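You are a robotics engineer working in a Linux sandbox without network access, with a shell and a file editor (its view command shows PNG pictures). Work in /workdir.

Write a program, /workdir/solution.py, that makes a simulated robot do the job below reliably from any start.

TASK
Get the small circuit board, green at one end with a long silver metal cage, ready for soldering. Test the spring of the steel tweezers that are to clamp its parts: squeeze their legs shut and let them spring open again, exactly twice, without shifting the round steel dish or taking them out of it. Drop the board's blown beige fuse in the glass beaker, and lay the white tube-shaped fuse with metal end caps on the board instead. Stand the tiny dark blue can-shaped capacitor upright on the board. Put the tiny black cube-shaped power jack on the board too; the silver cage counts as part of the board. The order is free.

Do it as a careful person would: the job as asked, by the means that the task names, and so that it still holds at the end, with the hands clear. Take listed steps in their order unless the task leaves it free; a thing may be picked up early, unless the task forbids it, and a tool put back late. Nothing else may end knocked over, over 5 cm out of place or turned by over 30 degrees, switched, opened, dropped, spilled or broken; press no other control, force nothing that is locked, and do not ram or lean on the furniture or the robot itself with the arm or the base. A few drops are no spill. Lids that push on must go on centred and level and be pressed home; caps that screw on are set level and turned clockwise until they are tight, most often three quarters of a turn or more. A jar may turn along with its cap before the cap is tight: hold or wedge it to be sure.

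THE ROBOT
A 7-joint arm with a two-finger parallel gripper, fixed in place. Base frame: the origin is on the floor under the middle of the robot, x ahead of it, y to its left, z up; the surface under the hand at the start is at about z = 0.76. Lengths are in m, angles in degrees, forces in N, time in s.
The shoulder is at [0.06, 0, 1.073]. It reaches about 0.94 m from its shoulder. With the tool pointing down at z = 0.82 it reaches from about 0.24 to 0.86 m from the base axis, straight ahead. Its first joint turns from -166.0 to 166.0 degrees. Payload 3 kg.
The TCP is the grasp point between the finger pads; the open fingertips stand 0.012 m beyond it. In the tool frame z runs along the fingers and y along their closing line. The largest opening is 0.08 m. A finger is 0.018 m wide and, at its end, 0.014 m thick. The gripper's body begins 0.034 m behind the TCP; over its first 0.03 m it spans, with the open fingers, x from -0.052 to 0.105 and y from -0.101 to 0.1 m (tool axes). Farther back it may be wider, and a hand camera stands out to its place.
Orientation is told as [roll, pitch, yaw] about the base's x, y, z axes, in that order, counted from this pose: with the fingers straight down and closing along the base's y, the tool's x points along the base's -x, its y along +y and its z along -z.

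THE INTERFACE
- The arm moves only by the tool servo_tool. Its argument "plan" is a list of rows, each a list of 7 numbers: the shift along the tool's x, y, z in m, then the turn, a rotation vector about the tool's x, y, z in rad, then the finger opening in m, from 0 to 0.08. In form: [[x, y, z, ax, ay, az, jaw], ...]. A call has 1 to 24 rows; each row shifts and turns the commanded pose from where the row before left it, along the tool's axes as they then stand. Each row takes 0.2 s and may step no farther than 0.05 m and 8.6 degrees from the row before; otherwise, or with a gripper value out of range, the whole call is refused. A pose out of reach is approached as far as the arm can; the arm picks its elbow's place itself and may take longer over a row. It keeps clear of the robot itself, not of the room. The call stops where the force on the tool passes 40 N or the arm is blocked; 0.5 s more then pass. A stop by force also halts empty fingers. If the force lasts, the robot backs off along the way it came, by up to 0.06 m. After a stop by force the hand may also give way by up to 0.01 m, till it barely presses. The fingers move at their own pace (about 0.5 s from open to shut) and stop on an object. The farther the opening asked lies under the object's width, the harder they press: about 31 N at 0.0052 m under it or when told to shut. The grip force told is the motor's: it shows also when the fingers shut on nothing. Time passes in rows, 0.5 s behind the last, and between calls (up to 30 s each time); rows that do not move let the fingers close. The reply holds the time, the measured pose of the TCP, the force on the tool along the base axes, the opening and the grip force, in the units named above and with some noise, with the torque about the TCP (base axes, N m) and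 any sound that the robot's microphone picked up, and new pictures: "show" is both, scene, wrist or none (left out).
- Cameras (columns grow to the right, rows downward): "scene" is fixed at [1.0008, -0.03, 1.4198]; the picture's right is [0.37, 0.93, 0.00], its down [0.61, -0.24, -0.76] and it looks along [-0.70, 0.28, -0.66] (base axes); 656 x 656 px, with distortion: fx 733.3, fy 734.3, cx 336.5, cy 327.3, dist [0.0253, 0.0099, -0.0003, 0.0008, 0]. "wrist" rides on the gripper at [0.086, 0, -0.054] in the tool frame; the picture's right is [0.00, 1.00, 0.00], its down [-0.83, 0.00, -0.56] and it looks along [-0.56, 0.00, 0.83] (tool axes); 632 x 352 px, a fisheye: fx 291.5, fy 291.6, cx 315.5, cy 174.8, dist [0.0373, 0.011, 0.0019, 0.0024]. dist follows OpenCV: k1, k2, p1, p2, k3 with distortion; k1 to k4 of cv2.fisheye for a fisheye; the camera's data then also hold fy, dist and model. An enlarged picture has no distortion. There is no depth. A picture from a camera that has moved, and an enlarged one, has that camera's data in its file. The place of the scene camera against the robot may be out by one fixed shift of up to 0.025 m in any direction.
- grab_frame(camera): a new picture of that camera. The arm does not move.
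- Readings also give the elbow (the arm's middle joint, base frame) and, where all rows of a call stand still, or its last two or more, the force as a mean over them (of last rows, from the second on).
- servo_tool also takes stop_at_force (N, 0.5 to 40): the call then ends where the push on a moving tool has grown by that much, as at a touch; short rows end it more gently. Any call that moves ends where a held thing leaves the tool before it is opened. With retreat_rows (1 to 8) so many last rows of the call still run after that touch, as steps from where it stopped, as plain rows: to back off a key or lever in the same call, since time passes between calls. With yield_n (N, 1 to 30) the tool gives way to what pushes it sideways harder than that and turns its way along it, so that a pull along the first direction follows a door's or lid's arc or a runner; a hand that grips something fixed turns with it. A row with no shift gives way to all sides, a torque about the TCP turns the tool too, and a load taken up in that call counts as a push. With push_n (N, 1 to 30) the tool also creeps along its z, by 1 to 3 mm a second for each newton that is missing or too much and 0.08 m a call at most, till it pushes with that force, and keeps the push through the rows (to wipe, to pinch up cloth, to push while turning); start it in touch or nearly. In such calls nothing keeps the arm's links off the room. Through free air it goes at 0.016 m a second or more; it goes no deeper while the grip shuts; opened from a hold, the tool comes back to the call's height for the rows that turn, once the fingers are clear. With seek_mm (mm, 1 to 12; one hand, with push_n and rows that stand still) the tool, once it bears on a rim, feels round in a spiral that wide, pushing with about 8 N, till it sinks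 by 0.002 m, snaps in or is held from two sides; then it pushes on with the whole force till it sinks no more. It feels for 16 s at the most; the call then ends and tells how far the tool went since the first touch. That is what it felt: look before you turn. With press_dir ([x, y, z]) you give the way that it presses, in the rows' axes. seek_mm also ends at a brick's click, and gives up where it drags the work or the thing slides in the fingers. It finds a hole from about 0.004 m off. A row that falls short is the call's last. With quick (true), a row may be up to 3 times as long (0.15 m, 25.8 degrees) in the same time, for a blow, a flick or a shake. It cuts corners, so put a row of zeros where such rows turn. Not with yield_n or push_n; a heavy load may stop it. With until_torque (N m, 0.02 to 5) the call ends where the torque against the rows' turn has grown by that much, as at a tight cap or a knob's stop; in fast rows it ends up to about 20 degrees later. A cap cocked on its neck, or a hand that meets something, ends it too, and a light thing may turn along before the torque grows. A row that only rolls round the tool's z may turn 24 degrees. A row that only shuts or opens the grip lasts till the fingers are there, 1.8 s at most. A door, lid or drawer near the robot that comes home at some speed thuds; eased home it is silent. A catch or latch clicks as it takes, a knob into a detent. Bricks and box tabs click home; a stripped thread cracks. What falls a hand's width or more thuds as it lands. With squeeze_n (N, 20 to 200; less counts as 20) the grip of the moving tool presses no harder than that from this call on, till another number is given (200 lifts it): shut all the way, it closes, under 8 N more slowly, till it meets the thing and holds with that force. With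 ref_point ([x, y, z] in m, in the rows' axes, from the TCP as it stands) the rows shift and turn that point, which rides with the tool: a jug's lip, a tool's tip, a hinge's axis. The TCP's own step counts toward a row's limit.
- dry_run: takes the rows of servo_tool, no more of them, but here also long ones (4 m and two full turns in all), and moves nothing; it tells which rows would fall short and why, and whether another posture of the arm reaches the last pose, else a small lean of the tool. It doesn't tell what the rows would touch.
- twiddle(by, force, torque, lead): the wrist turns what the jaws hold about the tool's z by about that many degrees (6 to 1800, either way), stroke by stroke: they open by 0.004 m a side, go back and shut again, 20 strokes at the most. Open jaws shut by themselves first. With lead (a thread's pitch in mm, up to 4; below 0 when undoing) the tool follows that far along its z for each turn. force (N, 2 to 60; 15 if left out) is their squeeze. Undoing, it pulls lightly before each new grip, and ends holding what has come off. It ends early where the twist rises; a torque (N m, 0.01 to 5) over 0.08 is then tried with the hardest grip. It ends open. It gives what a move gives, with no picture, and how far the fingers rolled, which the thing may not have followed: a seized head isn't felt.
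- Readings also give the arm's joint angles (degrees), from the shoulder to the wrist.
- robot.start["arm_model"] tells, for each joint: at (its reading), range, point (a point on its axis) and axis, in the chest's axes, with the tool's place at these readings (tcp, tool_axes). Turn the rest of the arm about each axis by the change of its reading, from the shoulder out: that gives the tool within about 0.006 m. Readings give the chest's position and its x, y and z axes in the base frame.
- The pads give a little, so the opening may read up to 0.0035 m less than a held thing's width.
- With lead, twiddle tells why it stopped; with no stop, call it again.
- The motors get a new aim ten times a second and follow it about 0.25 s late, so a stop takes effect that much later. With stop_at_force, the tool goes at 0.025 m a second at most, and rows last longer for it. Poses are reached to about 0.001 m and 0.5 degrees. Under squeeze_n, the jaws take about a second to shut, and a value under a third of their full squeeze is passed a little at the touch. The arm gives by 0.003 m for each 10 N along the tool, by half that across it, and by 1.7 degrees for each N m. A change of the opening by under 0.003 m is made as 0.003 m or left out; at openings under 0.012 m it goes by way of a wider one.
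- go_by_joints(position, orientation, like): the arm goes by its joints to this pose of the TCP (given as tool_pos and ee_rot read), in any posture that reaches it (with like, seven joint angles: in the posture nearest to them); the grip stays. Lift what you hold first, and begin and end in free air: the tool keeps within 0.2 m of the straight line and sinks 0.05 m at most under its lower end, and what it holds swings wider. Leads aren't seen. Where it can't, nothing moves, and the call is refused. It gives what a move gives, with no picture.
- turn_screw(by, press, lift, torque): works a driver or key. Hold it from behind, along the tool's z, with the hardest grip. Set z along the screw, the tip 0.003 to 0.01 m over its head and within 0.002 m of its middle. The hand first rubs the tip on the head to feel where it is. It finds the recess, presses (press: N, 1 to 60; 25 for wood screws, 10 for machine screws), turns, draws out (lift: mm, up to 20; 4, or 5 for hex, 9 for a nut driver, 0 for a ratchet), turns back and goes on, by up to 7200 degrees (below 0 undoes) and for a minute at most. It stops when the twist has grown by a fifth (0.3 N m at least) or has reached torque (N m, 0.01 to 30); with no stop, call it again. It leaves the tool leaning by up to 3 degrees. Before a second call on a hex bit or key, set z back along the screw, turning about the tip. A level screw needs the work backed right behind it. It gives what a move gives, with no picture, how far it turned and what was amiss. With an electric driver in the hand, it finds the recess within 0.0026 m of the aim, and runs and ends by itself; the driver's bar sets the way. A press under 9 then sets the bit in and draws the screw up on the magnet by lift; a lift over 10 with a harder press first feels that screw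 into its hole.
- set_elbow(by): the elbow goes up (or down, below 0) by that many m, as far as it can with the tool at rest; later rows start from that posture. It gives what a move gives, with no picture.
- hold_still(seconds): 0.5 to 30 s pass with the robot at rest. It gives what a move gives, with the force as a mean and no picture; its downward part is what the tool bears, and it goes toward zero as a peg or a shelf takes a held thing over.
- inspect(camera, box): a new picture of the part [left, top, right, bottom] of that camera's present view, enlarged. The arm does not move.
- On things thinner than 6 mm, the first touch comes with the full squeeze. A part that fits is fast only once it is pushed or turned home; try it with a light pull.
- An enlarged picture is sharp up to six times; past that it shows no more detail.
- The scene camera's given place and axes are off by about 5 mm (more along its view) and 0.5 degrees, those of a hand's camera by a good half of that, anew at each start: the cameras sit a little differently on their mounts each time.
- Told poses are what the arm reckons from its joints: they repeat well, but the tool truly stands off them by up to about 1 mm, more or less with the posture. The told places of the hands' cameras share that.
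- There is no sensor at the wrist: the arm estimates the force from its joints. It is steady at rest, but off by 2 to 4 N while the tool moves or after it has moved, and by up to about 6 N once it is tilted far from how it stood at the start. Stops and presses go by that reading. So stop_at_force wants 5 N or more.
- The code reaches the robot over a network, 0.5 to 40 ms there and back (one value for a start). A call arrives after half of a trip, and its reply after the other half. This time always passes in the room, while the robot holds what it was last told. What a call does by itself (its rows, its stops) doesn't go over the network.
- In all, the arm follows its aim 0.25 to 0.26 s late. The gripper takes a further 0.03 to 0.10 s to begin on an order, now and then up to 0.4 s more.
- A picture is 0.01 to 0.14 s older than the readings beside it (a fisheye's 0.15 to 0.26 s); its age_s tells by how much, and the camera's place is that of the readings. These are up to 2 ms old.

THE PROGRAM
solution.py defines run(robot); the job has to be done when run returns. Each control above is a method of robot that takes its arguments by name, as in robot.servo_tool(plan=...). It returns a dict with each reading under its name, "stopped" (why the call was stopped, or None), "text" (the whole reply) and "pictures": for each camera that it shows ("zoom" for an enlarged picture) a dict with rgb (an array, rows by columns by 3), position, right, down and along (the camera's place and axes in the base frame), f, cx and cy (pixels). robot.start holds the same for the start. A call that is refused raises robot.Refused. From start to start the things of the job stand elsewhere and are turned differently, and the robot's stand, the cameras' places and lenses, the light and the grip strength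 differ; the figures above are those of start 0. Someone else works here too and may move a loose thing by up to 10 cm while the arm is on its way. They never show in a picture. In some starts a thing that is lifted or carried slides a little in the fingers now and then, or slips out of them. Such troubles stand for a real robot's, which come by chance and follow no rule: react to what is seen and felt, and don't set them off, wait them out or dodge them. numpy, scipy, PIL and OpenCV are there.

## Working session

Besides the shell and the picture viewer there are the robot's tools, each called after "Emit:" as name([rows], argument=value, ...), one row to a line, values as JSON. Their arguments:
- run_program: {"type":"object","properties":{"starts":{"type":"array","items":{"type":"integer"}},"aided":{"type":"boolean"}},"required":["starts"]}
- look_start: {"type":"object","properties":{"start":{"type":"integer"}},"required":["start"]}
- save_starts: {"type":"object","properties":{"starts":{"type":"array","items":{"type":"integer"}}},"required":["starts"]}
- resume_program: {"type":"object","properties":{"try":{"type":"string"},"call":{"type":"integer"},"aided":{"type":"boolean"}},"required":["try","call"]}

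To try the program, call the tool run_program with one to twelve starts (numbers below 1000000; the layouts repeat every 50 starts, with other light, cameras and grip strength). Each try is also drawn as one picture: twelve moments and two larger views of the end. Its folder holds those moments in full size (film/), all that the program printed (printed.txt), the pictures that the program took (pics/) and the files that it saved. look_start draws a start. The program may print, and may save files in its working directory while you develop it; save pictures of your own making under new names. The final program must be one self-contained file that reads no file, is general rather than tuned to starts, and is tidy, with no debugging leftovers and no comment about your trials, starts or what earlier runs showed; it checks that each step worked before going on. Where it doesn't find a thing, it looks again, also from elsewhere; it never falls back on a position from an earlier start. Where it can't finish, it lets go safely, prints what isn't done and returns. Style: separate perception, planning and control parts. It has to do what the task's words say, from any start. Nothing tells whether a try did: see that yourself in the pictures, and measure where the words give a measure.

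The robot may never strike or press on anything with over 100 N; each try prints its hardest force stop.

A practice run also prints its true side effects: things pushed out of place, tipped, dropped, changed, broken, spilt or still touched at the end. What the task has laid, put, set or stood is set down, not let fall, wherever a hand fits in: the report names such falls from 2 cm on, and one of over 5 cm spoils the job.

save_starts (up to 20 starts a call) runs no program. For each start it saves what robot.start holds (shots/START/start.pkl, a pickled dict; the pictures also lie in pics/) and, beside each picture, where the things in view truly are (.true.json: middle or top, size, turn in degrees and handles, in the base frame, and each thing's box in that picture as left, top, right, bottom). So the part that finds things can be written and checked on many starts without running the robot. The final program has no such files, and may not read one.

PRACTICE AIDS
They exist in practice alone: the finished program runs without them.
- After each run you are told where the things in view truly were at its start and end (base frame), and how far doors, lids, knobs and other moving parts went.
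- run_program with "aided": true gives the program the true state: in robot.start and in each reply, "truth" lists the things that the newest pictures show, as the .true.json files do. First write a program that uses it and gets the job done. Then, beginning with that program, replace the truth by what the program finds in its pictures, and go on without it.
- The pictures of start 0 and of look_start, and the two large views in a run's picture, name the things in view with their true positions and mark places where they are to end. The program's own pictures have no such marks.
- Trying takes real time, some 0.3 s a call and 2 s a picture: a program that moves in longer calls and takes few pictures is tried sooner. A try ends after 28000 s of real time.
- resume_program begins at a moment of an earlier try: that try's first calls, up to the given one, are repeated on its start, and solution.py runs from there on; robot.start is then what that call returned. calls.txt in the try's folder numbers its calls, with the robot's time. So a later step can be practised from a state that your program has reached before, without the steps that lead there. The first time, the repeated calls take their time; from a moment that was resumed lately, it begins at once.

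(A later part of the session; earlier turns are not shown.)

```bash
cd /workdir; ls; cat build.sh; wc -l src/*.py; ls -d */ | head -80
```

```text
__pycache__
acc.py
bm.py
bm1.py
bm2.py
bm3.py
bm4.py
bm5.py
bm6.py
bm7.py
build.sh
cal0.py
cal1.py
collect.py
devlib.py
ds.py
edit.py
fl.py
lg.sh
mounts.pkl
mounts0.pkl
pics
runs
shortlog.sh
shots
solution.py
src
src_v1
src_v2
start0
stats.py
t1.py
t10.py
t11.py
t12.py
t13.py
t14.py
t15.py
t16.py
t17.py
t18.py
t19.py
t2.py
t20.py
t3.py
t4.py
t5.py
t6.py
t7.py
t8.py
t9.py
tail_collect.py
tail_env.py
tail_rel.py
tail_tip.py
tools.py
v
#!/bin/bash
cd /workdir; cat src/p0_head.py src/p1_perception.py src/p2_planning.py src/p3_control.py src/p4_job.py > solution.py
[ "$1" = dev ] && cat src/dev_tail.py $2 >> solution.py
python -m py_compile solution.py && wc -l solution.py
   64 src/dev_tail.py
  134 src/p0_head.py
  496 src/p1_perception.py
  394 src/p2_planning.py
  154 src/p3_control.py
  449 src/p4_job.py
 1691 total
__pycache__/
pics/
runs/
shots/
src/
src_v1/
src_v2/
start0/
v/
```

```bash
cd /workdir; cat src/p0_head.py src/p2_planning.py
```

```text
"""Get the card slot board ready for soldering.

Parts of this file: geometry, perception, planning, control, and the job itself.
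Lengths are in m, angles in degrees, forces in N.
"""
from contextlib import suppress
from dataclasses import dataclass, replace
from heapq import heappop, heappush
from itertools import islice, product

import cv2
import numpy as np
from scipy import ndimage
from scipy.optimize import least_squares
from scipy.sparse.csgraph import connected_components
from scipy.spatial import cKDTree
from scipy.spatial.transform import Rotation

BENCH_Z = 0.76
SHOULDER = np.array([0.06, 0.0, 1.073])
CAMERA_AT = np.array([0.086, 0.0, -0.054])
MAX_OPENING = 0.08


# ----------------------------------------------------------------------------------------------
# Geometry
# ----------------------------------------------------------------------------------------------

def wrap(angle, period=360.0):
    return (angle + period / 2) % period - period / 2


def heading(angle):
    """The level unit vector that points along this angle."""
    return np.array([np.cos(np.radians(angle)), np.sin(np.radians(angle)), 0.0])


def azimuth(vector):
    return float(np.degrees(np.arctan2(vector[1], vector[0])))


def turn_z(angle):
    return np.column_stack([heading(angle), heading(angle + 90), [0.0, 0.0, 1.0]])


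def up(height):
    return np.array([0.0, 0.0, height])


def at_height(point, z):
    return np.array([point[0], point[1], z])


def gap_xy(a, b):
    return np.linalg.norm(np.asarray(a)[..., :2] - np.asarray(b)[..., :2], axis=-1)


@dataclass(frozen=True)
class Pose:
    """A pose of the TCP whose closing line is level.

    The camera looks along yaw; a positive lean points the fingers that way too.
    """
    pos: np.ndarray
    yaw: float
    lean: float = 0.0

    @property
    def axes(self):
        tilt = Rotation.from_euler("y", -self.lean, degrees=True).as_matrix()
        return turn_z(self.yaw) @ tilt @ np.diag([-1.0, 1.0, -1.0])

    def shifted(self, by):
        return replace(self, pos=self.pos + by)

    def raised_to(self, z):
        return replace(self, pos=at_height(self.pos, z))

    def steps_to(self, goal, step, turn=7.0):
        """The poses on the straight way to goal, without this one."""
        swing = np.hypot(goal.yaw - self.yaw, goal.lean - self.lean)
        count = int(np.ceil(max(np.linalg.norm(goal.pos - self.pos) / step, swing / turn, 1e-6)))
        return [Pose(self.pos + t * (goal.pos - self.pos), self.yaw + t * (goal.yaw - self.yaw),
                     self.lean + t * (goal.lean - self.lean))
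                for t in np.arange(1, count + 1) / count]


class View:
    """A picture of the hand's camera, with the lens and the place it was taken from."""

    def __init__(self, picture, mount=np.zeros(6)):
        self.picture = picture
        self.rgb = np.ascontiguousarray(picture["rgb"], dtype=np.uint8)
        told = np.array([picture["right"], picture["down"], picture["along"]], float)
        self.axes = Rotation.from_rotvec(mount[3:]).as_matrix().T @ told
        self.pos = np.asarray(picture["position"], float) + mount[:3] @ told
        self.focal = np.array([picture["f"], picture.get("fy", picture["f"])], float)
        self.centre = np.array([picture["cx"], picture["cy"]], float)
        self.fisheye = picture["dist"][:4] if picture.get("model") == "fisheye" else None
        self.size = np.array(self.rgb.shape[1::-1])

    def remounted(self, mount):
        return View(self.picture, mount)

    def project(self, points):
        return self.project_local((np.asarray(points) - self.pos) @ self.axes.T)

    def project_local(self, local):
        flat = local[..., :2] / np.maximum(local[..., 2:], 1e-3)
        if self.fisheye is not None:
            radius = np.maximum(np.linalg.norm(flat, axis=-1, keepdims=True), 1e-9)
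            flat = flat * self._bend(np.arctan(radius)) / radius
        return flat * self.focal + self.centre

    def _bend(self, angle):
        return angle * np.polyval([*self.fisheye[::-1], 1.0], angle ** 2)

    def rays(self, pixels):
        flat = (np.asarray(pixels, float) - self.centre) / self.focal
        if self.fisheye is not None:
            radius = np.maximum(np.linalg.norm(flat, axis=-1, keepdims=True), 1e-9)
            angles = np.linspace(0.0, 1.45, 600)
            flat = flat * np.tan(np.interp(radius, self._bend(angles), angles)) / radius
        return np.concatenate([flat, np.ones_like(flat[..., :1])], axis=-1) @ self.axes

    def on_plane(self, pixels, z):
        rays = self.rays(pixels)
        return self.pos + rays * ((z - self.pos[2]) / np.minimum(rays[..., 2], -1e-3))[..., None]

    def contains(self, pixels, border=2):
        return np.all((pixels >= border) & (pixels <= self.size - 1 - border), axis=-1)

    def pixel_size(self, point):
        return float((np.asarray(point) - self.pos) @ self.axes[2] / self.focal[0])


# ----------------------------------------------------------------------------------------------
# Planning: the things of the job and what is known of them
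# ----------------------------------------------------------------------------------------------

@dataclass(frozen=True)
class Grip:
    """A way to hold a thing: the closing line's angle in its frame, and its width along that line.

    Jaws that close up to `slack` degrees off that line turn the thing into it. They close `offset`
    from its middle, along its x, with their tips `tip_lift` above its foot or higher by up to `play`.
    A grip that stands a lying thing up takes it at the first of its `righting` leans, and sets it
    down at the second.
    """
    angle: float
    width: float
    slack: float
    tip_lift: float
    cost: float = 0.0
    offset: float = 0.0
    play: float = 0.003
    righting: tuple = None


JACK_GRIPS = [Grip(0, 0.011, 30, 0.003), Grip(90, 0.014, 25, 0.003, cost=0.2)]
GRIPS = {
    FUSE: [Grip(0, FUSE_LENGTH, 8, 0.001, cost=3.0),
           *(Grip(90, FUSE_WIDTH, 45, 0.001, cost=abs(offset) * 250, offset=offset, play=0.002)
             for offset in (-0.013, -0.007, 0.0, 0.007, 0.013))],
    JACK: JACK_GRIPS,
    JACK_ON_SIDE: JACK_GRIPS,
    JACK_ON_END: [Grip(angle, 0.0125, 30, 0.004) for angle in (0, 90)],
    CAPACITOR: [Grip(0, 0.01, 180, 0.006)],
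    CAPACITOR_LYING: [Grip(270, 0.01, 25, 0.001, offset=0.007, play=0.002, righting=(32, -54)),
                      Grip(90, 0.01, 25, 0.001, cost=1.0, offset=0.007, play=0.002, righting=(-48, 36))],
}


@dataclass(frozen=True)
class Thing:
    """A thing of the job. It has the first of its shapes, or another once it has fallen over.

    A part belongs at `spot` along the board. The two fuses are told apart by their `warmth`,
    which is the range of how much redder they are than the cage.
    """
    name: str
    shapes: tuple
    spot: float = 0.0
    warmth: tuple = None


THE_BOARD = Thing("board", (BOARD,))
THE_DISH = Thing("dish", (DISH,))
THE_TWEEZERS = Thing("tweezers", (TWEEZERS,))
THE_BEAKER = Thing("beaker", (BEAKER,))
OLD_FUSE = Thing("beige fuse", (FUSE,), warmth=(0.04, 0.6))
NEW_FUSE = Thing("white fuse", (FUSE,), -0.022, warmth=(-0.35, 0.04))
THE_JACK = Thing("power jack", (JACK, JACK_ON_SIDE, JACK_ON_END), -0.047)
THE_CAPACITOR = Thing("capacitor", (CAPACITOR, CAPACITOR_LYING), 0.002)
PARTS = (OLD_FUSE, NEW_FUSE, THE_JACK, THE_CAPACITOR)

CAGE_Z = BENCH_Z + BOARD.height
DISH_FLOOR_Z = BENCH_Z + 0.015
BEAKER_FLOOR_Z = BENCH_Z + 0.009


def home_of(part):
    return THE_BEAKER if part is OLD_FUSE else THE_BOARD


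class Bench:
    """Where the job's things are known or supposed to be, and points on the tops of all other things.

    `handled` are the parts that the hand has been at, and `bumps` the poses that it made for when it
    met something unseen.
    """

    def __init__(self):
        self.seen = {}
        self.supposed = {}
        self.handled = set()
        self.bumps = []
        self.clutter = np.empty((0, 3))

    def shapes_of(self, thing):
        return thing.shapes if thing in self.handled else thing.shapes[:1]

    def covers(self, thing, points, margin=0.0):
        """Which of the points lie over the thing."""
        if thing not in self.seen:
            return np.zeros(np.shape(points)[:-1], bool)
        sighting = self.seen[thing]
        local, rim = (points - sighting.pos) @ turn_z(sighting.yaw), sighting.shape.rim
        return ((local[..., None, :] - rim.points) * rim.normals).sum(axis=-1).max(axis=-1) < margin

    def doubt(self, thing):
        if thing in self.seen:
            self.supposed[thing] = self.seen.pop(thing).pos

    def note(self, thing, sighting, clutter):
        self.seen[thing] = sighting
        outdated = (gap_xy(self.clutter, sighting.pos) < 0.06) & (self.clutter[:, 2] < BENCH_Z + 0.03)
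        self.clutter = thinned(np.vstack([self.clutter[~outdated], clutter]), 0.003)
        for known in self.seen:
            if known is not THE_TWEEZERS:
                own = self.covers(known, self.clutter, 0.008) & (self.clutter[:, 2] < self.seen[known].pos[2] + 0.02)
                self.clutter = self.clutter[~own]

    def forget_clutter(self, point):
        self.clutter = self.clutter[gap_xy(self.clutter, point) > 0.15]

    def support_z(self, point):
        """The height of what a part at this point rests on."""
        if self.covers(THE_BEAKER, point):
            return BEAKER_FLOOR_Z
        if self.covers(THE_DISH, point):
            return DISH_FLOOR_Z
        return CAGE_Z if self.covers(THE_BOARD, point) else BENCH_Z

    def bump_cost(self, pose):
        """The cost of putting the fingers, or the whole hand, where they met something before."""
        cost = 0.0
        for bump in self.bumps:
            if gap_xy(bump.pos, pose.pos) < 0.015:
                cost += 4 * max(1 - (wrap(bump.yaw - pose.yaw, 180) / 60) ** 2, 0) * (gap_xy(bump.pos, pose.pos) < 0.01)
                cost += 10 * (abs(wrap(bump.yaw - pose.yaw)) < 18 and abs(bump.lean - pose.lean) < 7)
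        return cost

    def obstacles(self, *but):
        return np.vstack([self.clutter] + [self.seen[thing].rim for thing in self.seen if thing not in but])


# ----------------------------------------------------------------------------------------------
# Planning: where the hand can go
# ----------------------------------------------------------------------------------------------

TIP_LENGTH, FINGER_HALF_BREADTH = 0.012, 0.009
TURN_RANGE = (-100, 190)
LEANS = (0, 10, 20, 25, -10, -20, -30, -40)
SAFE_Z = 0.97
TURNING_RADIUS = 0.68

# The hand as boxes in the tool frame: low corner, high corner, and the room wanted around it.
HAND = [((-0.022, -0.102, -0.055), (0.022, 0.102, -0.034), 0.016),
        ((-0.031, -0.102, -0.10), (0.031, 0.102, -0.055), 0.016),
        ((-0.052, -0.017, -0.077), (-0.028, 0.017, -0.04), 0.016),
        ((0.03, -0.016, -0.075), (0.07, 0.016, -0.034), 0.012),
        ((0.07, -0.016, -0.075), (0.105, 0.016, -0.045), 0.012),
        ((-0.045, -0.045, -0.21), (0.045, 0.045, -0.10), 0.016),
        ((-0.065, -0.065, -0.35), (0.065, 0.065, -0.21), 0.016)]


def finger_boxes(opening):
    half, boxes = opening / 2, []
    for thickness, top, bottom in ((0.014, -0.007, TIP_LENGTH), (0.026, -0.034, -0.007)):
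        boxes += [((-FINGER_HALF_BREADTH, side, top), (FINGER_HALF_BREADTH, side + thickness, bottom), 0.006)
                  for side in (half, -half - thickness)]
    return boxes


def tip_drop(lean):
    """How far the lowest corner of the fingertips lies under the TCP."""
    return TIP_LENGTH * np.cos(np.radians(lean)) + 0.0085 * abs(np.sin(np.radians(lean)))


def in_reach(pose, limit=0.705):
    along = pose.axes[:, 2]
    wrist = pose.pos - 0.207 * along - SHOULDER
    stretch = np.hypot(wrist @ along, np.linalg.norm(wrist - (wrist @ along) * along) - 0.088)
    return stretch < limit and gap_xy(pose.pos, SHOULDER) > 0.21


def columns(tops, middle, radius=0.22):
    """Points that fill the space from the bench up to the tops near a place."""
    tops = thinned(tops[gap_xy(tops, middle) < radius], 0.004)
    layers = [tops[tops[:, 2] - drop > BENCH_Z] - up(drop) for drop in np.arange(0, 0.3, 0.012)]
    return np.vstack(layers)


def crowding(pose, boxes, solid):
    """A cost that is 0 with room to spare, 9 at a touch, and more where the hand would overlap."""
    if len(solid) < 2:
        return 0.0
    local, cost = ((solid - pose.pos) @ pose.axes).astype(np.float32), 0.0
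    for low, high, room in boxes:
        beyond = np.maximum(np.subtract(low, local, dtype=np.float32), np.subtract(local, high, dtype=np.float32))
        beyond = beyond[beyond.max(axis=1) < room]
        if len(beyond) > 1:
            gaps = np.linalg.norm(np.maximum(beyond, 0), axis=1) + np.minimum(beyond.max(axis=1), 0)
            cost = max(cost, (3 * max(1 - np.partition(gaps, 1)[1] / room, 0)) ** 2)
    return cost


@dataclass(frozen=True)
class Move:
    """A pose to work at, and the opening that the jaws need there."""
    pose: Pose
    opening: float
    cost: float = 0.0
    grip: Grip = None

    def backed_off(self, distance):
        return self.pose.shifted(up(0.01) - distance * self.pose.axes[:, 2])


@dataclass(frozen=True)
class Hold:
    """A part in the hand, and the move that took it.

    With the hand at `lean`, the part is as it should be set down. Its shape, its foot's place and
    its turn are told for that lean, in the hand's level frame.
    """
    part: Thing
    grasp: Move
    lean: float
    shape: Shape
    foot: np.ndarray
    turn: float

    @classmethod
    def taken(cls, part, sighting, grasp):
        grip, pose = grasp.grip, grasp.pose
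        facing = np.sign(heading(sighting.yaw) @ heading(pose.yaw))
        if not grip.righting:
            foot = np.array([-facing * grip.offset, 0.0, sighting.foot_z - pose.pos[2]])
            return cls(part, grasp, pose.lean, sighting.shape, foot, 90 - grip.angle)
        lean, upright = grip.righting[1], part.shapes[0]
        bottom = [-facing * (grip.offset + upright.height / 2), 0.0, sighting.pos[2] - pose.pos[2]]
        foot = Rotation.from_euler("y", pose.lean - lean, degrees=True).apply(bottom)
        return cls(part, grasp, lean, upright, foot, 0.0)

    @property
    def release_opening(self):
        return self.grasp.grip.width + 0.01

    def pose_over(self, point, yaw, lean):
        """The pose that puts the part's foot at the point."""
        return Pose(point - turn_z(yaw) @ self.foot, yaw, lean)

    def foot_at(self, pose):
        return pose.pos + turn_z(pose.yaw) @ self.foot


def best_moves(moves, bench, obstacles):
    """The moves that are in reach and have room, the cheapest first once crowding and bumps are counted in."""
    if not moves:
        return
    solid = columns(obstacles, moves[len(moves) // 2].pose.pos)
    queue = sorted((move.cost + bench.bump_cost(move.pose), False, i) for i, move in enumerate(moves))
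    while queue:
        cost, is_final, i = heappop(queue)
        move = moves[i]
        if is_final:
            yield replace(move, cost=cost)
        elif in_reach(move.pose) and in_reach(move.backed_off(0.1), 0.71):
            boxes = HAND + finger_boxes(move.opening)
            crowded = crowding(move.pose, boxes, solid) + crowding(move.backed_off(0.1), boxes, solid) / 2
            if crowded < 25:
                heappush(queue, (cost + crowded, True, i))


def hand_yaws(point, yaw, step):
    """The hand's yaws over a point, `step` apart and in line with yaw, each with a small cost."""
    turns = np.arange(-360, 360, step) + wrap(yaw - azimuth(point), step)
    room = np.minimum(turns - TURN_RANGE[0], TURN_RANGE[1] - turns)
    costs = abs(turns) / 200 + np.maximum(20 - room, 0) / 20
    return list(zip(azimuth(point) + turns[room >= 0], costs[room >= 0]))


def plan_grasps(part, bench):
    sighting, moves = bench.seen[part], []
    for grip, (yaw, turn_cost) in product(GRIPS[sighting.shape], hand_yaws(sighting.pos, sighting.yaw, 5)):
        skew = abs(wrap(yaw + 90 - sighting.yaw - grip.angle, 360 if grip.righting else 180))
        if not sighting.shape.period:
            skew = 0.0
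        if skew > grip.slack:
            continue
        middle = sighting.point(grip.offset)
        rim = (sighting.rim - middle) @ turn_z(yaw)
        span = 2 * abs(rim[abs(rim[:, 0]) < FINGER_HALF_BREADTH + 0.003, 1]).max()
        leans = [(grip.righting[0], 0.0)] if grip.righting else [(lean, (lean / 20) ** 2) for lean in LEANS]
        for (lean, lean_cost), (room, room_cost) in product(leans, ((0.014, 0.0), (0.009, 1.0))):
            pos = at_height(middle, sighting.foot_z + grip.tip_lift + tip_drop(lean))
            cost = grip.cost + turn_cost + lean_cost + room_cost + skew / 30 + (skew / 25) ** 2
            moves.append(Move(Pose(pos, yaw, lean), span + room, cost, grip))
    beneath = [thing for thing in (THE_BOARD,) if bench.covers(thing, sighting.pos)]
    return best_moves(moves, bench, bench.obstacles(part, *beneath))


def plan_placings(hold, bench):
    """Ways to set the held part on the cage, near its spot and clear of the other parts.

    The fuse leaves the most room if it lies across the cage.
    """
    board, part, moves = bench.seen[THE_BOARD], hold.part, []
    obstacles = bench.obstacles(part, THE_BOARD)
    neighbours = cKDTree(obstacles[obstacles[:, 2] > CAGE_Z + 0.002, :2])
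    for x, y in product(part.spot + np.arange(-16, 17) * 0.004, (-0.003, -0.01, 0.004)):
        foot = board.point(x, y)
        for yaw, turn_cost in hand_yaws(foot, board.yaw, 15) if bench.covers(THE_BOARD, foot, -0.0085) else ():
            rim = foot + hold.shape.rim.points[::2] @ turn_z(yaw + hold.turn).T
            gap = neighbours.query(rim[:, :2])[0].min()
            if gap > 0.003 and bench.covers(THE_BOARD, rim, -0.001).all():
                askew = abs(wrap(yaw + hold.turn - board.yaw - 90, 180)) * (hold.shape is FUSE)
                cost = turn_cost + askew / 30 + np.hypot(x - part.spot, 2 * y + 0.006) / 0.008
                moves.append(Move(hold.pose_over(foot, yaw, hold.lean), hold.release_opening,
                                  cost + max(0.008 - gap, 0) * 500))
    return best_moves(moves, bench, obstacles)


def plan_drops(hold, bench):
    """Ways to hold the part just over the beaker's mouth."""
    beaker = bench.seen[THE_BEAKER]
    moves = [Move(hold.pose_over(beaker.pos, yaw, lean).raised_to(beaker.pos[2] + 0.005 + tip_drop(lean)),
                  hold.release_opening, turn_cost + (lean / 20) ** 2)
             for (yaw, turn_cost), lean in product(hand_yaws(beaker.pos, 0.0, 15), LEANS)]
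    return best_moves(moves, bench, bench.obstacles(THE_BEAKER))


def plan_squeezes(bench):
    """Ways to stand with one finger on each side of the tweezers, where their legs will meet."""
    tweezers = bench.seen[THE_TWEEZERS]
    moves = [Move(Pose(at_height(tweezers.pos, DISH_FLOOR_Z + 0.0015 + tip_drop(lean)), yaw, lean), 0.03,
                  turn_cost + (lean / 10) ** 2)
             for (yaw, turn_cost), lean in product(hand_yaws(tweezers.pos, tweezers.yaw, 180), (0, 10, -10))]
    return best_moves(moves, bench, bench.obstacles(THE_TWEEZERS, THE_DISH))


def carried_along(placed, before, after):
    """A pose or a sighting, shifted and turned as a thing was between two sightings."""
    turn = after.yaw - before.yaw
    return replace(placed, pos=after.pos + turn_z(turn) @ (placed.pos - before.pos), yaw=placed.yaw + turn)


def route(start, goal, z):
    """Waypoints from start up to z, round the base where there is room to turn, and down to goal."""
    ends = [pose.raised_to(max(z, pose.pos[2])) for pose in (start, goal)]
    if gap_xy(start.pos, goal.pos) < 0.1 and abs(goal.yaw - start.yaw) < 20:
        return [*ends, goal]
    polar = np.array([[min(np.hypot(*pose.pos[:2]), TURNING_RADIUS), azimuth(pose.pos), pose.pos[2], pose.yaw]
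                      for pose in ends])
    count = 2 + int(max(abs(polar[1, 1] - polar[0, 1]) / 15, abs(goal.yaw - start.yaw) / 60))
    arc = [Pose(radius * heading(angle) + up(height), yaw) for radius, angle, height, yaw in np.linspace(*polar, count)]
    return [ends[0], *arc, ends[1], goal]


def carrying_route(start, goal, obstacles):
    """The lowest route on which the hand and its load pass well clear of all that is known."""
    boxes = HAND + [((-0.03, -0.04, -0.034), (0.03, 0.04, 0.022), 0.012)]
    for z in np.arange(BENCH_Z + 0.1, SAFE_Z, 0.04):
        waypoints = route(start, goal, z)
        poses = [pose for a, b in zip(waypoints, waypoints[1:-1]) for pose in a.steps_to(b, 0.03, 15.0)]
        high = obstacles[obstacles[:, 2] > z - 0.06]
        if all(crowding(pose, boxes, columns(high, pose.pos)) < 3 for pose in poses):
            return waypoints
    return route(start, goal, SAFE_Z)


def rest_pose(angle):
    return Pose(0.48 * heading(angle) + up(1.13), angle)


def camera_pose(eye, yaw):
    return Pose(eye - Pose(eye, yaw).axes @ CAMERA_AT, yaw)


def look_pose(target, height, slant=20, turn=0, limit=0.665):
    """A pose in reach from which the camera looks down on the target, at about that slant."""
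    yaw = azimuth(target) + turn
    ways = sorted(product(range(8, 50, 2), np.arange(0, 0.25, 0.02)), key=lambda way: abs(way[0] - slant) + 200 * way[1])
    for slant, inward in ways:
        aside = heading(yaw) * height * np.tan(np.radians(slant)) + heading(azimuth(target)) * inward
        pose = camera_pose(at_height(target, BENCH_Z + height) - aside, yaw)
        if in_reach(pose, limit) and np.hypot(*pose.pos[:2]) > 0.32:
            break
    return pose


def scan_poses(target, turn=0):
    first = look_pose(target, 0.36, turn=turn)
    return [first.shifted(turn_z(first.yaw) @ [ahead, left, 0.0])
            for ahead, left in ((0, 0), (-0.04, 0.02), (0.02, 0.04), (0.012, -0.045))]


def survey_poses(middle, second_round):
    """Poses from which the camera sees all of the bench. The second round looks closer, from elsewhere."""
    if second_round:
        rings = ((0.42, 1.12, range(-60, 61, 24), 90), (0.62, 1.12, range(56, -57, -16), 90),
                 (0.66, 1.12, range(-49, 50, 14), 0))
    else:
        rings = ((0.28, 1.17, (-48, -16, 16, 48), 0), (0.58, 1.17, (48, 24, 0, -24, -48), 0))
    return [camera_pose(heading(middle + angle) * radius + up(z), middle + angle + turn)
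            for radius, z, angles, turn in rings for angle in angles]
```

```bash
cd /workdir; cat src/p3_control.py src/p4_job.py
```

```text
# ----------------------------------------------------------------------------------------------
# Control
# ----------------------------------------------------------------------------------------------

STILL_ROWS = 4


class Setback(Exception):
    """A step did not go as planned, and may be tried again."""


class Arm:
    """Moves the hand. Each move starts from the measured pose, so that errors do not add up."""

    ROWS_PER_CALL = 24
    REST_JOINTS = (-20.0, 0.0, 131.0, 0.0, 69.0, 0.0)

    def __init__(self, robot, rest_pose):
        self.robot = robot
        self.rest_pose = rest_pose
        self.reading = robot.start
        self.jaw = float(min(robot.start["opening"], MAX_OPENING))
        self.pose = Pose(np.zeros(3), 0.0)
        self._take_measured_pose()

    @property
    def pos(self):
        return np.array(self.reading["tool_pos"], float)

    @property
    def axes(self):
        turned = Rotation.from_euler("xyz", self.reading["ee_rot"], degrees=True).as_matrix()
        return turned @ np.diag([-1.0, 1.0, -1.0])

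    @property
    def opening(self):
        return self.reading["opening"]

    def _take_measured_pose(self):
        axes = self.axes
        yaw = self.pose.yaw + wrap(azimuth(axes[:, 1]) - 90 - self.pose.yaw)
        lean = np.degrees(np.arctan2(axes[:, 2] @ heading(yaw), -axes[2, 2]))
        self.pose = Pose(self.pos, yaw, float(lean))
        self._told_axes = axes

    def _rows(self, poses):
        rows, pos, axes = [], self.pose.pos, self._told_axes
        for pose in poses:
            turn = Rotation.from_matrix(axes.T @ pose.axes).as_rotvec()
            rows.append([*map(float, axes.T @ (pose.pos - pos)), *map(float, turn), self.jaw])
            pos, axes = pose.pos, pose.axes
        return rows

    def can_reach(self, *goals):
        poses, last = [], self.pose
        for goal in goals:
            poses += last.steps_to(goal, step=0.3, turn=60.0)
            last = goal
        try:
            return "fall short" not in self.robot.dry_run(plan=self._rows(poses))["text"]
        except self.robot.Refused:
            return False

    def move(self, *goals, step=0.04, settle=0, **options):
        """Goes through the goals in straight lines. Tells whether it got to the last."""
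        poses, last = [], self.pose
        for goal in goals:
            poses += last.steps_to(goal, step)
            last = goal
        poses += [last] * settle
        arrived = True
        for first in range(0, len(poses), self.ROWS_PER_CALL):
            part = poses[first:first + self.ROWS_PER_CALL]
            self.reading = self.robot.servo_tool(plan=self._rows(part), **options)
            self.pose, self._told_axes = part[-1], part[-1].axes
            arrived = not (self.reading["stopped"] or "out of reach" in self.reading["text"]
                           or np.linalg.norm(self.pos - self.pose.pos) > 0.012)
            if not arrived:
                break
        self._take_measured_pose()
        return arrived

    def go(self, *goals, **options):
        if not self.move(*goals, **options):
            raise Setback(self.reading["stopped"] or "the arm fell short of its goal")

    @property
    def is_twisted(self):
        """Whether the elbow has wandered far from over the line between shoulder and hand."""
        return abs(self.reading["joint angles"][2]) > 50

    def rest(self):
        """Goes from free air to the rest pose, and there into a posture with room in every joint."""
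        goal = self.rest_pose
        if not self.move(*route(self.pose, goal, SAFE_Z)):
            self.reading = self.robot.set_elbow(by=0.3)
            self._take_measured_pose()
            self.move(*route(self.pose, goal, SAFE_Z))
        if self.pos[2] > SAFE_Z:
            with suppress(self.robot.Refused):
                self.reading = self.robot.go_by_joints(position=goal.pos.tolist(), orientation=[0.0, 0.0, goal.yaw],
                                                       like=[goal.yaw, *self.REST_JOINTS])
                self.pose = goal
            self._take_measured_pose()

    def feel_to(self, pose):
        """Goes to the pose slowly, and stops at a touch. Tells whether it got there."""
        return self.move(pose, step=0.005, settle=2, stop_at_force=8)

    def lower_onto(self, pose):
        """Goes down to the pose, or as far as a light touch. Gives the height that is left."""
        self.move(pose, step=0.001, stop_at_force=6)
        return self.pos[2] - pose.pos[2]

    def set_jaws(self, opening, **options):
        self.jaw = float(np.clip(opening, 0.0, MAX_OPENING))
        self.reading = self.robot.servo_tool(plan=[[0.0] * 6 + [self.jaw]], **options)
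        if self.reading["stopped"]:
            self._take_measured_pose()
        return self.opening


class Eye:
    """Takes pictures with the hand's camera."""

    def __init__(self, robot, arm):
        self.robot = robot
        self.arm = arm
        self.mount = np.zeros(6)
        self.lens = View(robot.start["pictures"]["wrist"])
        self.axes_in_tool = self.lens.axes @ arm.axes

    def overview(self):
        """An enlarged picture of the part of the view that is free of the fingers."""
        middle, side = self.lens.centre[0], 0.7 * self.lens.size[1]
        return self.enlarge([middle - side / 2, 0, middle + side / 2, side])

    def frame(self):
        return View(self.robot.grab_frame(camera="wrist")["pictures"]["wrist"], self.mount)

    def enlarge(self, box):
        reply = self.robot.inspect(camera="wrist", box=[int(round(side)) for side in box])
        return View(reply["pictures"]["zoom"], self.mount)

    def close_up(self, point, radius):
        """An enlarged picture of all that lies within radius of the point."""
        in_tool = (point - self.arm.pos) @ self.arm.axes - CAMERA_AT
        middle = self.lens.project_local(self.axes_in_tool @ in_tool)
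        half = self.lens.focal[0] * np.arctan(radius / np.linalg.norm(in_tool))
        half = np.clip(half, 40, self.lens.size[1] / 2)
        middle = np.clip(middle, half, self.lens.size - half)
        return self.enlarge([*(middle - half), *(middle + half)])


# ----------------------------------------------------------------------------------------------
# The job: looking for things
# ----------------------------------------------------------------------------------------------

class Scout:
    """Moves the camera about to find the things, and notes them on the bench."""

    def __init__(self, arm, eye, bench, middle):
        self.arm, self.eye, self.bench, self.middle = arm, eye, bench, middle
        self.cage_warmth = 0.0
        self.overviews = []

    def stand_at(self, pose):
        """Takes the camera to the pose, or as near to it as the arm reaches."""
        arm = self.arm
        if arm.is_twisted:
            arm.rest()
        if not arm.move(*route(arm.pose, pose, min(pose.pos[2], SAFE_Z)), settle=STILL_ROWS):
            if arm.reading["stopped"]:
                raise Setback(arm.reading["stopped"])
            arm.rest()
            arm.move(*route(arm.pose, pose, SAFE_Z))
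            arm.move(settle=STILL_ROWS)

    def survey(self, second_round=False):
        self.overviews = []
        for pose in survey_poses(self.middle, second_round):
            self.stand_at(pose)
            self.overviews.append(self.eye.overview())

    def learn_camera_and_light(self):
        """Measures the camera's mount, and the colour of the cage's grey, on the board."""
        arm, eye, views, finger_views = self.arm, self.eye, [], []
        board = self.find(THE_BOARD)
        target = board.point(-0.02)
        arm.set_jaws(FINGERTIPS_OPENING)
        for turn, height, slant in ((0, 0.34, 14), (-80, 0.24, 34), (0, 0.24, 16), (90, 0.30, 26), (170, 0.24, 14)):
            self.stand_at(look_pose(target, height, slant, turn, 0.69))
            views.append(eye.close_up(target, 0.06))
            if height < 0.32:
                tips = Sighting(FINGERTIPS, arm.pos + TIP_LENGTH * arm.axes[:, 2], arm.pose.yaw)
                finger_views.append((tips, eye.close_up(tips.pos, 0.027)))
        arm.set_jaws(MAX_OPENING)
        mount = calibrate(board, views, finger_views)
        if mount is None:
            raise Setback("the views of the board do not agree")
        eye.mount = mount
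        views = [view.remounted(mount) for view in views]
        self.cage_warmth = np.median([tone(CAGE_GREY, follow(board, view), view)[1] for view in views])

    def is_like(self, thing, sighting, view):
        """Whether a fit of one of the thing's shapes can be this thing, by its place and colour."""
        bench = self.bench
        if thing not in PARTS:
            return True
        on_board = bench.covers(THE_BOARD, sighting.pos)
        if on_board and thing is not OLD_FUSE and thing not in bench.handled:
            return False
        if any(bench.covers(other, sighting.pos) for other in PARTS if sighting.shape not in other.shapes):
            return False
        if sighting.shape is not FUSE:
            return True
        brightness, warmth = tone(FUSE_BODY, sighting, view)
        if on_board and brightness < tone(FUSE_FLANKS, sighting, view)[0] + 0.12:
            return False
        return thing.warmth[0] < warmth - self.cage_warmth < thing.warmth[1]

    def recognise(self, thing, views, near, within):
        """The best sighting of the thing around a point that all the views bear out."""
        bench, best = self.bench, Sighting(thing.shapes[0], near)
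        if thing in PARTS:
            levels = {bench.support_z(near + within * heading(angle) * share)
                      for angle, share in product(range(0, 360, 30), (0, 0.5, 1))}
        else:
            levels = {DISH_FLOOR_Z if thing is THE_TWEEZERS else BENCH_Z}
        for shape in bench.shapes_of(thing):
            fits = [fit for view, level in product(views[:2], levels) for fit in locate(shape, view, near, within, level)
                    if (len(levels) == 1 or bench.support_z(fit.pos) == level) and self.is_like(thing, fit, view)]
            fits = [confirm(fit, views) for fit in distinct(sorted(fits, key=lambda fit: -fit.score), 0.003)[:4]]
            best = max([best, *fits], key=lambda fit: fit.certainty)
            if best.certainty >= 1:
                break
        return facing_leads(best, views) if best.shape is CAPACITOR_LYING else best

    def scan(self, thing, near, turn=0):
        """Looks closely at a place from four sides. Notes the thing and its neighbours if it is there."""
        close_ups, frames = [], []
        for pose in scan_poses(near, turn):
            self.stand_at(pose)
            close_ups.append(self.eye.close_up(near, 0.1))
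            if len(close_ups) == 2 and self.recognise(thing, close_ups, near, 0.025).certainty < 0.8:
                return None
            frames.append(self.eye.frame())
        sighting = self.recognise(thing, close_ups, near, 0.025)
        if sighting.certainty < 1 or gap_xy(frames[0].pos, frames[-1].pos) < 0.01:
            return None
        for close_up, frame in zip(close_ups, frames):
            fit = follow(sighting, close_up)
            if gap_xy(fit.pos, sighting.pos) < 0.002:
                close_up.pos, frame.pos = (view.pos + sighting.pos - fit.pos for view in (close_up, frame))
        self.bench.note(thing, sighting, obstacles_around(sighting.pos, close_ups, frames))
        return sighting

    def hints(self, thing, views):
        """The places where the views may show the thing, the likeliest first."""
        fits = [fit for view in (view.remounted(self.eye.mount) for view in views)
                for shape in self.bench.shapes_of(thing) for fit in locate_anywhere(shape, view)
                if 0.28 < np.hypot(*fit.pos[:2]) < 0.97 and abs(azimuth(fit.pos) - self.middle) < 70
                and self.is_like(thing, fit, view)]
        fits.sort(key=lambda fit: -fit.score * fit.calm)
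        return [fit.pos for fit in distinct(fits, 0.02) if fit.score * fit.calm > 0.25]

    def look_around(self, point):
        views = []
        for height, slant in ((0.41, 14), (0.33, 26)):
            self.stand_at(look_pose(point, height, slant))
            views.append(self.eye.close_up(point, 0.16))
        return views

    def find(self, thing, turn=0):
        """Scans one likely place after the other until the thing is found."""
        self.bench.doubt(thing)
        tried = {}
        for places, turn in self.places_to_look(thing, turn):
            in_vain = tried.setdefault(turn, [])
            for place in [place for place in places if all(gap_xy(place, other) > 0.01 for other in in_vain)][:3]:
                sighting = self.scan(thing, place, turn)
                if sighting:
                    return sighting
                in_vain.append(place)
        raise NotFound(f"the {thing.name} is nowhere to be seen")

    def places_to_look(self, thing, turn):
        """Where the thing should be, then around there, then all over the bench, then from elsewhere."""
        near = self.bench.supposed.get(thing)
        places = self.hints(thing, self.overviews) if near is None else [near]
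        yield places, turn
        if places:
            yield self.hints(thing, self.look_around(places[0])), 0
        self.survey()
        yield self.hints(thing, self.overviews), 0
        self.survey(second_round=True)
        places = self.hints(thing, self.overviews)
        yield from ((places, turn) for turn in (80, -70, 0))

    def view_of(self, thing):
        sighting = self.bench.seen[thing]
        middle = sighting.point(-0.02 * (thing is THE_BOARD))
        return self.eye.close_up(middle, min(sighting.shape.radius + 0.025, 0.06))

    def glance(self, thing):
        """The thing as the camera sees it from where the hand is, or None if it has gone."""
        before, view = self.bench.seen[thing], self.view_of(thing)
        now = refine(before, view)
        if now.certainty < 1.17:
            now = follow(before, view)
        if thing is THE_TWEEZERS:
            # Their long edges do not tell the place along them.
            now = replace(now, pos=now.point((before.pos - now.pos) @ heading(now.yaw)))
        if now.certainty < 0.8 or abs(now.yaw - before.yaw) > 12 or gap_xy(now.pos, before.pos) > 0.004:
            return None
        return now

    def is_still_there(self, thing):
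        """Whether the thing keeps its place, by as much of it as the fingers leave in sight."""
        return refine(self.bench.seen[thing], self.view_of(thing)).certainty > 0.45

    def inspect(self, part, near):
        """The part as two views from close above show it around a point, or None."""
        views = []
        for turn, slant in ((0, 8), (70, 10)) if self.bench.covers(THE_BEAKER, near) else ((0, 20), (70, 20)):
            self.stand_at(look_pose(near, 0.27, slant, turn))
            views.append(self.eye.close_up(near, 0.05))
        sighting = self.recognise(part, views, near, 0.015)
        return sighting if sighting.certainty > 0.9 else None


def distinct(sightings, gap):
    kept = []
    for sighting in sightings:
        if all(gap_xy(sighting.pos, other.pos) > gap for other in kept):
            kept.append(sighting)
    return kept


class NotFound(Exception):
    """A thing was looked for everywhere, in vain."""


# ----------------------------------------------------------------------------------------------
# The job: its steps
# ----------------------------------------------------------------------------------------------

class Job:
    ATTEMPTS = 5

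    def __init__(self, robot):
        scene = View(robot.start["pictures"]["scene"])
        middle = azimuth(scene.on_plane(scene.centre, BENCH_Z))
        self.robot = robot
        self.arm = Arm(robot, rest_pose(middle))
        self.bench = Bench()
        self.scout = Scout(self.arm, Eye(robot, self.arm), self.bench, middle)
        self.hold = None
        self.squeezes = 0
        self.tweezers_sprang_back = False
        self.slipped = set()
        self.undone = list(PARTS)

    def run(self):
        """Does the job. Gives what is left undone."""
        if not self.attempt(self.get_bearings):
            return ["nothing is done, for the board was not found"]
        self.attempt(self.test_tweezers)
        for _ in range(3):
            moved = [part for part in self.undone if self.attempt(self.move_part, part)]
            self.attempt(self.check_parts)
            if not moved or not self.undone:
                break
        self.attempt(self.withdraw)
        faults = [f"the {part.name} is not in place at the {home_of(part).name}" for part in self.undone]
        if self.squeezes != 2:
            faults.append(f"the tweezers were squeezed {self.squeezes} times, not twice")
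        elif not self.tweezers_sprang_back:
            faults.append("the tweezers were not seen to lie open in their place")
        return faults

    def attempt(self, step, *arguments):
        for _ in range(self.ATTEMPTS):
            try:
                step(*arguments)
                return True
            except Exception as trouble:
                print(f"Trouble in {step.__name__}: {trouble}")
                self.recover()
                if isinstance(trouble, NotFound):
                    break
        return False

    def recover(self):
        """Gets the hand free and empty. What it holds goes back to where it was picked up."""
        arm, hold = self.arm, self.hold
        if hold and self.still_holds():
            self.back_out()
            if arm.move(*self.way_to(hold.grasp)):
                arm.feel_to(hold.grasp.backed_off(0.0))
                arm.lower_onto(hold.grasp.pose.shifted(up(-0.003)))
        if hold:
            self.bench.supposed[hold.part] = arm.pos
            if not self.still_holds():
                self.slipped.add(hold.part)
            arm.set_jaws(hold.grasp.opening)
        self.hold = None
        self.back_out()

    def back_out(self):
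        pose, z = self.arm.pose, BENCH_Z + 0.1 if self.hold else SAFE_Z
        if pose.pos[2] < z:
            clear = pose.shifted(up(0.003) - 0.05 * pose.axes[:, 2])
            self.arm.move(pose.shifted(up(0.003)), clear, clear.raised_to(max(clear.pos[2], z)), step=0.02)

    def withdraw(self):
        self.scout.stand_at(self.arm.rest_pose)

    def get_bearings(self):
        self.arm.set_jaws(MAX_OPENING)
        self.scout.survey()
        self.scout.learn_camera_and_light()

    def find(self, thing, turn=0):
        if thing is THE_BOARD:
            self.find_board(turn)
        elif thing is THE_TWEEZERS:
            dish = self.scout.find(THE_DISH, turn)
            if not any(self.scout.scan(THE_TWEEZERS, dish.pos, turn) for turn in (0, 70, -70)):
                raise Setback("the tweezers are not to be seen in the dish")
        else:
            self.scout.find(thing, turn)

    def find_board(self, turn):
        """Finds the board. The parts on it are taken to have gone where it has."""
        seen = self.bench.seen
        before = seen.get(THE_BOARD)
        riders = [part for part in PARTS if part in seen and self.bench.covers(THE_BOARD, seen[part].pos)]
        after = self.scout.find(THE_BOARD, turn)
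        for part in riders:
            seen[part] = carried_along(seen[part], before, after)

    def choose(self, thing, plan):
        """The best move of the plan that the arm can make. If there is none, the place is scanned anew."""
        for turn in (70, -70, None):
            if self.arm.is_twisted:
                self.arm.rest()
            for move in islice(plan(), 40):
                if self.arm.can_reach(*self.way_to(move), move.pose):
                    return move
            if turn:
                self.bench.forget_clutter(self.bench.seen[thing].pos)
                self.find(thing, turn)
        raise Setback(f"the hand has no free way to the {thing.name}")

    def approach(self, thing, plan):
        """Brings the hand close over a thing, with more looks at it on the way. Gives the move to make there."""
        arm, scout, bench = self.arm, self.scout, self.bench
        doubted = None
        for _ in range(4):
            move = self.choose(thing, plan)
            if not self.hold:
                arm.set_jaws(move.opening)
            arm.go(*self.way_to(move), settle=STILL_ROWS)
            trusted = doubted is not None and gap_xy(doubted.pos, bench.seen[thing].pos) < 0.002
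            for distance in (0.045, 0.0):
                self.check_hold()
                now = scout.glance(thing) or (bench.seen[thing] if trusted else None)
                if now is None:
                    break
                move = replace(move, pose=carried_along(move.pose, bench.seen[thing], now))
                bench.seen[thing] = now
                if not arm.feel_to(move.backed_off(distance)):
                    self.check_hold()
                    bench.bumps.append(move.pose)
                    raise Setback(f"the hand met something on its way to the {thing.name}")
            else:
                if not self.hold or trusted or scout.is_still_there(thing):
                    return move
            print(f"Lost sight of the {thing.name}; looking again.")
            doubted = bench.seen[thing]
            self.back_out()
            self.find(thing)
        raise Setback(f"the {thing.name} does not stay in sight")

    def way_to(self, move):
        if self.hold:
            return carrying_route(self.arm.pose, move.backed_off(0.1), self.bench.obstacles())
        return route(self.arm.pose, move.backed_off(0.1), SAFE_Z)

    def settle_at(self, pose, play=0.002):
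        """Lowers the hand the last bit, and makes sure that it rests on nothing."""
        if self.arm.lower_onto(pose) > play:
            self.check_hold()
            self.bench.bumps.append(pose)
            raise Setback("the hand came down on something")
        if self.arm.reading["stopped"]:
            self.arm.go(self.arm.pose.shifted(up(0.0008)))

    def test_tweezers(self):
        arm = self.arm
        if self.squeezes == 2:
            return
        self.find(THE_TWEEZERS)
        move = self.approach(THE_TWEEZERS, lambda: plan_squeezes(self.bench))
        self.settle_at(move.pose)
        while self.squeezes < 2:
            between = arm.set_jaws(0.0)
            shut = between < 0.003 and ("click" in arm.reading["text"] or between > 0.0008)
            self.squeezes += shut
            self.robot.hold_still(seconds=0.5)
            arm.set_jaws(move.opening)
            self.robot.hold_still(seconds=1.0)
            if not shut:
                raise Setback("the jaws did not shut the tweezers")
        arm.go(move.backed_off(0.0), move.backed_off(0.1), step=0.02, settle=STILL_ROWS)
        self.tweezers_sprang_back = self.scout.glance(THE_TWEEZERS) is not None

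    def still_holds(self):
        return self.arm.opening > 0.002

    def check_hold(self):
        if self.hold and not self.still_holds():
            raise Setback(f"the {self.hold.part.name} has slipped out")

    def move_part(self, part):
        bench, home = self.bench, home_of(part)
        if part is OLD_FUSE and part not in bench.seen:
            self.find(THE_BOARD)
            bench.supposed.setdefault(part, bench.seen[THE_BOARD].point(-0.02))
        if home not in bench.seen:
            self.find(home)
        self.find(part)
        if self.is_at_home(part) and (home is THE_BEAKER or part not in self.slipped):
            return
        self.pick_up(part)
        if part is OLD_FUSE:
            self.drop_in_beaker()
        else:
            self.set_on_board()
        if not self.is_in_place(part):
            raise Setback(f"the {part.name} is not to be seen where it was let go")

    def pick_up(self, part):
        arm = self.arm
        move = self.approach(part, lambda: plan_grasps(part, self.bench))
        self.bench.handled.add(part)
        self.settle_at(move.pose, move.grip.play)
        if not -0.004 < arm.set_jaws(0.0) - move.grip.width < 0.0025:
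            self.bench.bumps.append(move.pose)
            arm.set_jaws(move.opening)
            raise Setback(f"the jaws did not close on the {part.name}")
        self.hold = Hold.taken(part, self.bench.seen[part], replace(move, pose=arm.pose))
        self.bench.doubt(part)
        self.slipped.discard(part)
        arm.go(move.backed_off(0.0), move.backed_off(0.05), step=0.015)
        self.check_hold()

    def let_go(self, move):
        self.check_hold()
        self.arm.set_jaws(move.opening)
        self.bench.supposed[self.hold.part], self.hold = self.hold.foot_at(move.pose), None
        self.arm.go(move.backed_off(0.0), move.backed_off(0.02), step=0.008)
        self.arm.go(move.backed_off(0.1))

    def drop_in_beaker(self):
        move = self.approach(THE_BEAKER, lambda: plan_drops(self.hold, self.bench))
        self.settle_at(move.pose)
        self.let_go(move)

    def set_on_board(self):
        hold = self.hold
        move = self.approach(THE_BOARD, lambda: plan_placings(hold, self.bench))
        self.arm.lower_onto(move.pose.shifted(up(-0.003)))
        if self.arm.reading["stopped"]:
            self.arm.go(self.arm.pose.shifted(up(0.0003)))
        self.let_go(move)

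    def check_parts(self):
        """Looks which of the parts have not ended where they belong."""
        for home in (THE_BEAKER, THE_BOARD):
            self.find(home)
        self.undone = [part for part in PARTS if not self.is_in_place(part)]

    def is_in_place(self, part):
        bench, home = self.bench, home_of(part)
        bench.doubt(part)
        near = bench.supposed.get(part) if home is THE_BOARD else bench.seen[home].pos
        sighting = None if near is None else self.scout.inspect(part, near)
        if sighting:
            bench.seen[part] = sighting
        return sighting is not None and self.is_at_home(part)

    def is_at_home(self, part):
        sighting = self.bench.seen[part]
        return self.bench.covers(home_of(part), sighting.pos) and not GRIPS[sighting.shape][0].righting


def run(robot):
    faults = Job(robot).run()
    print("Not done: " + "; ".join(faults) + "." if faults else "The board is ready for soldering.")
```

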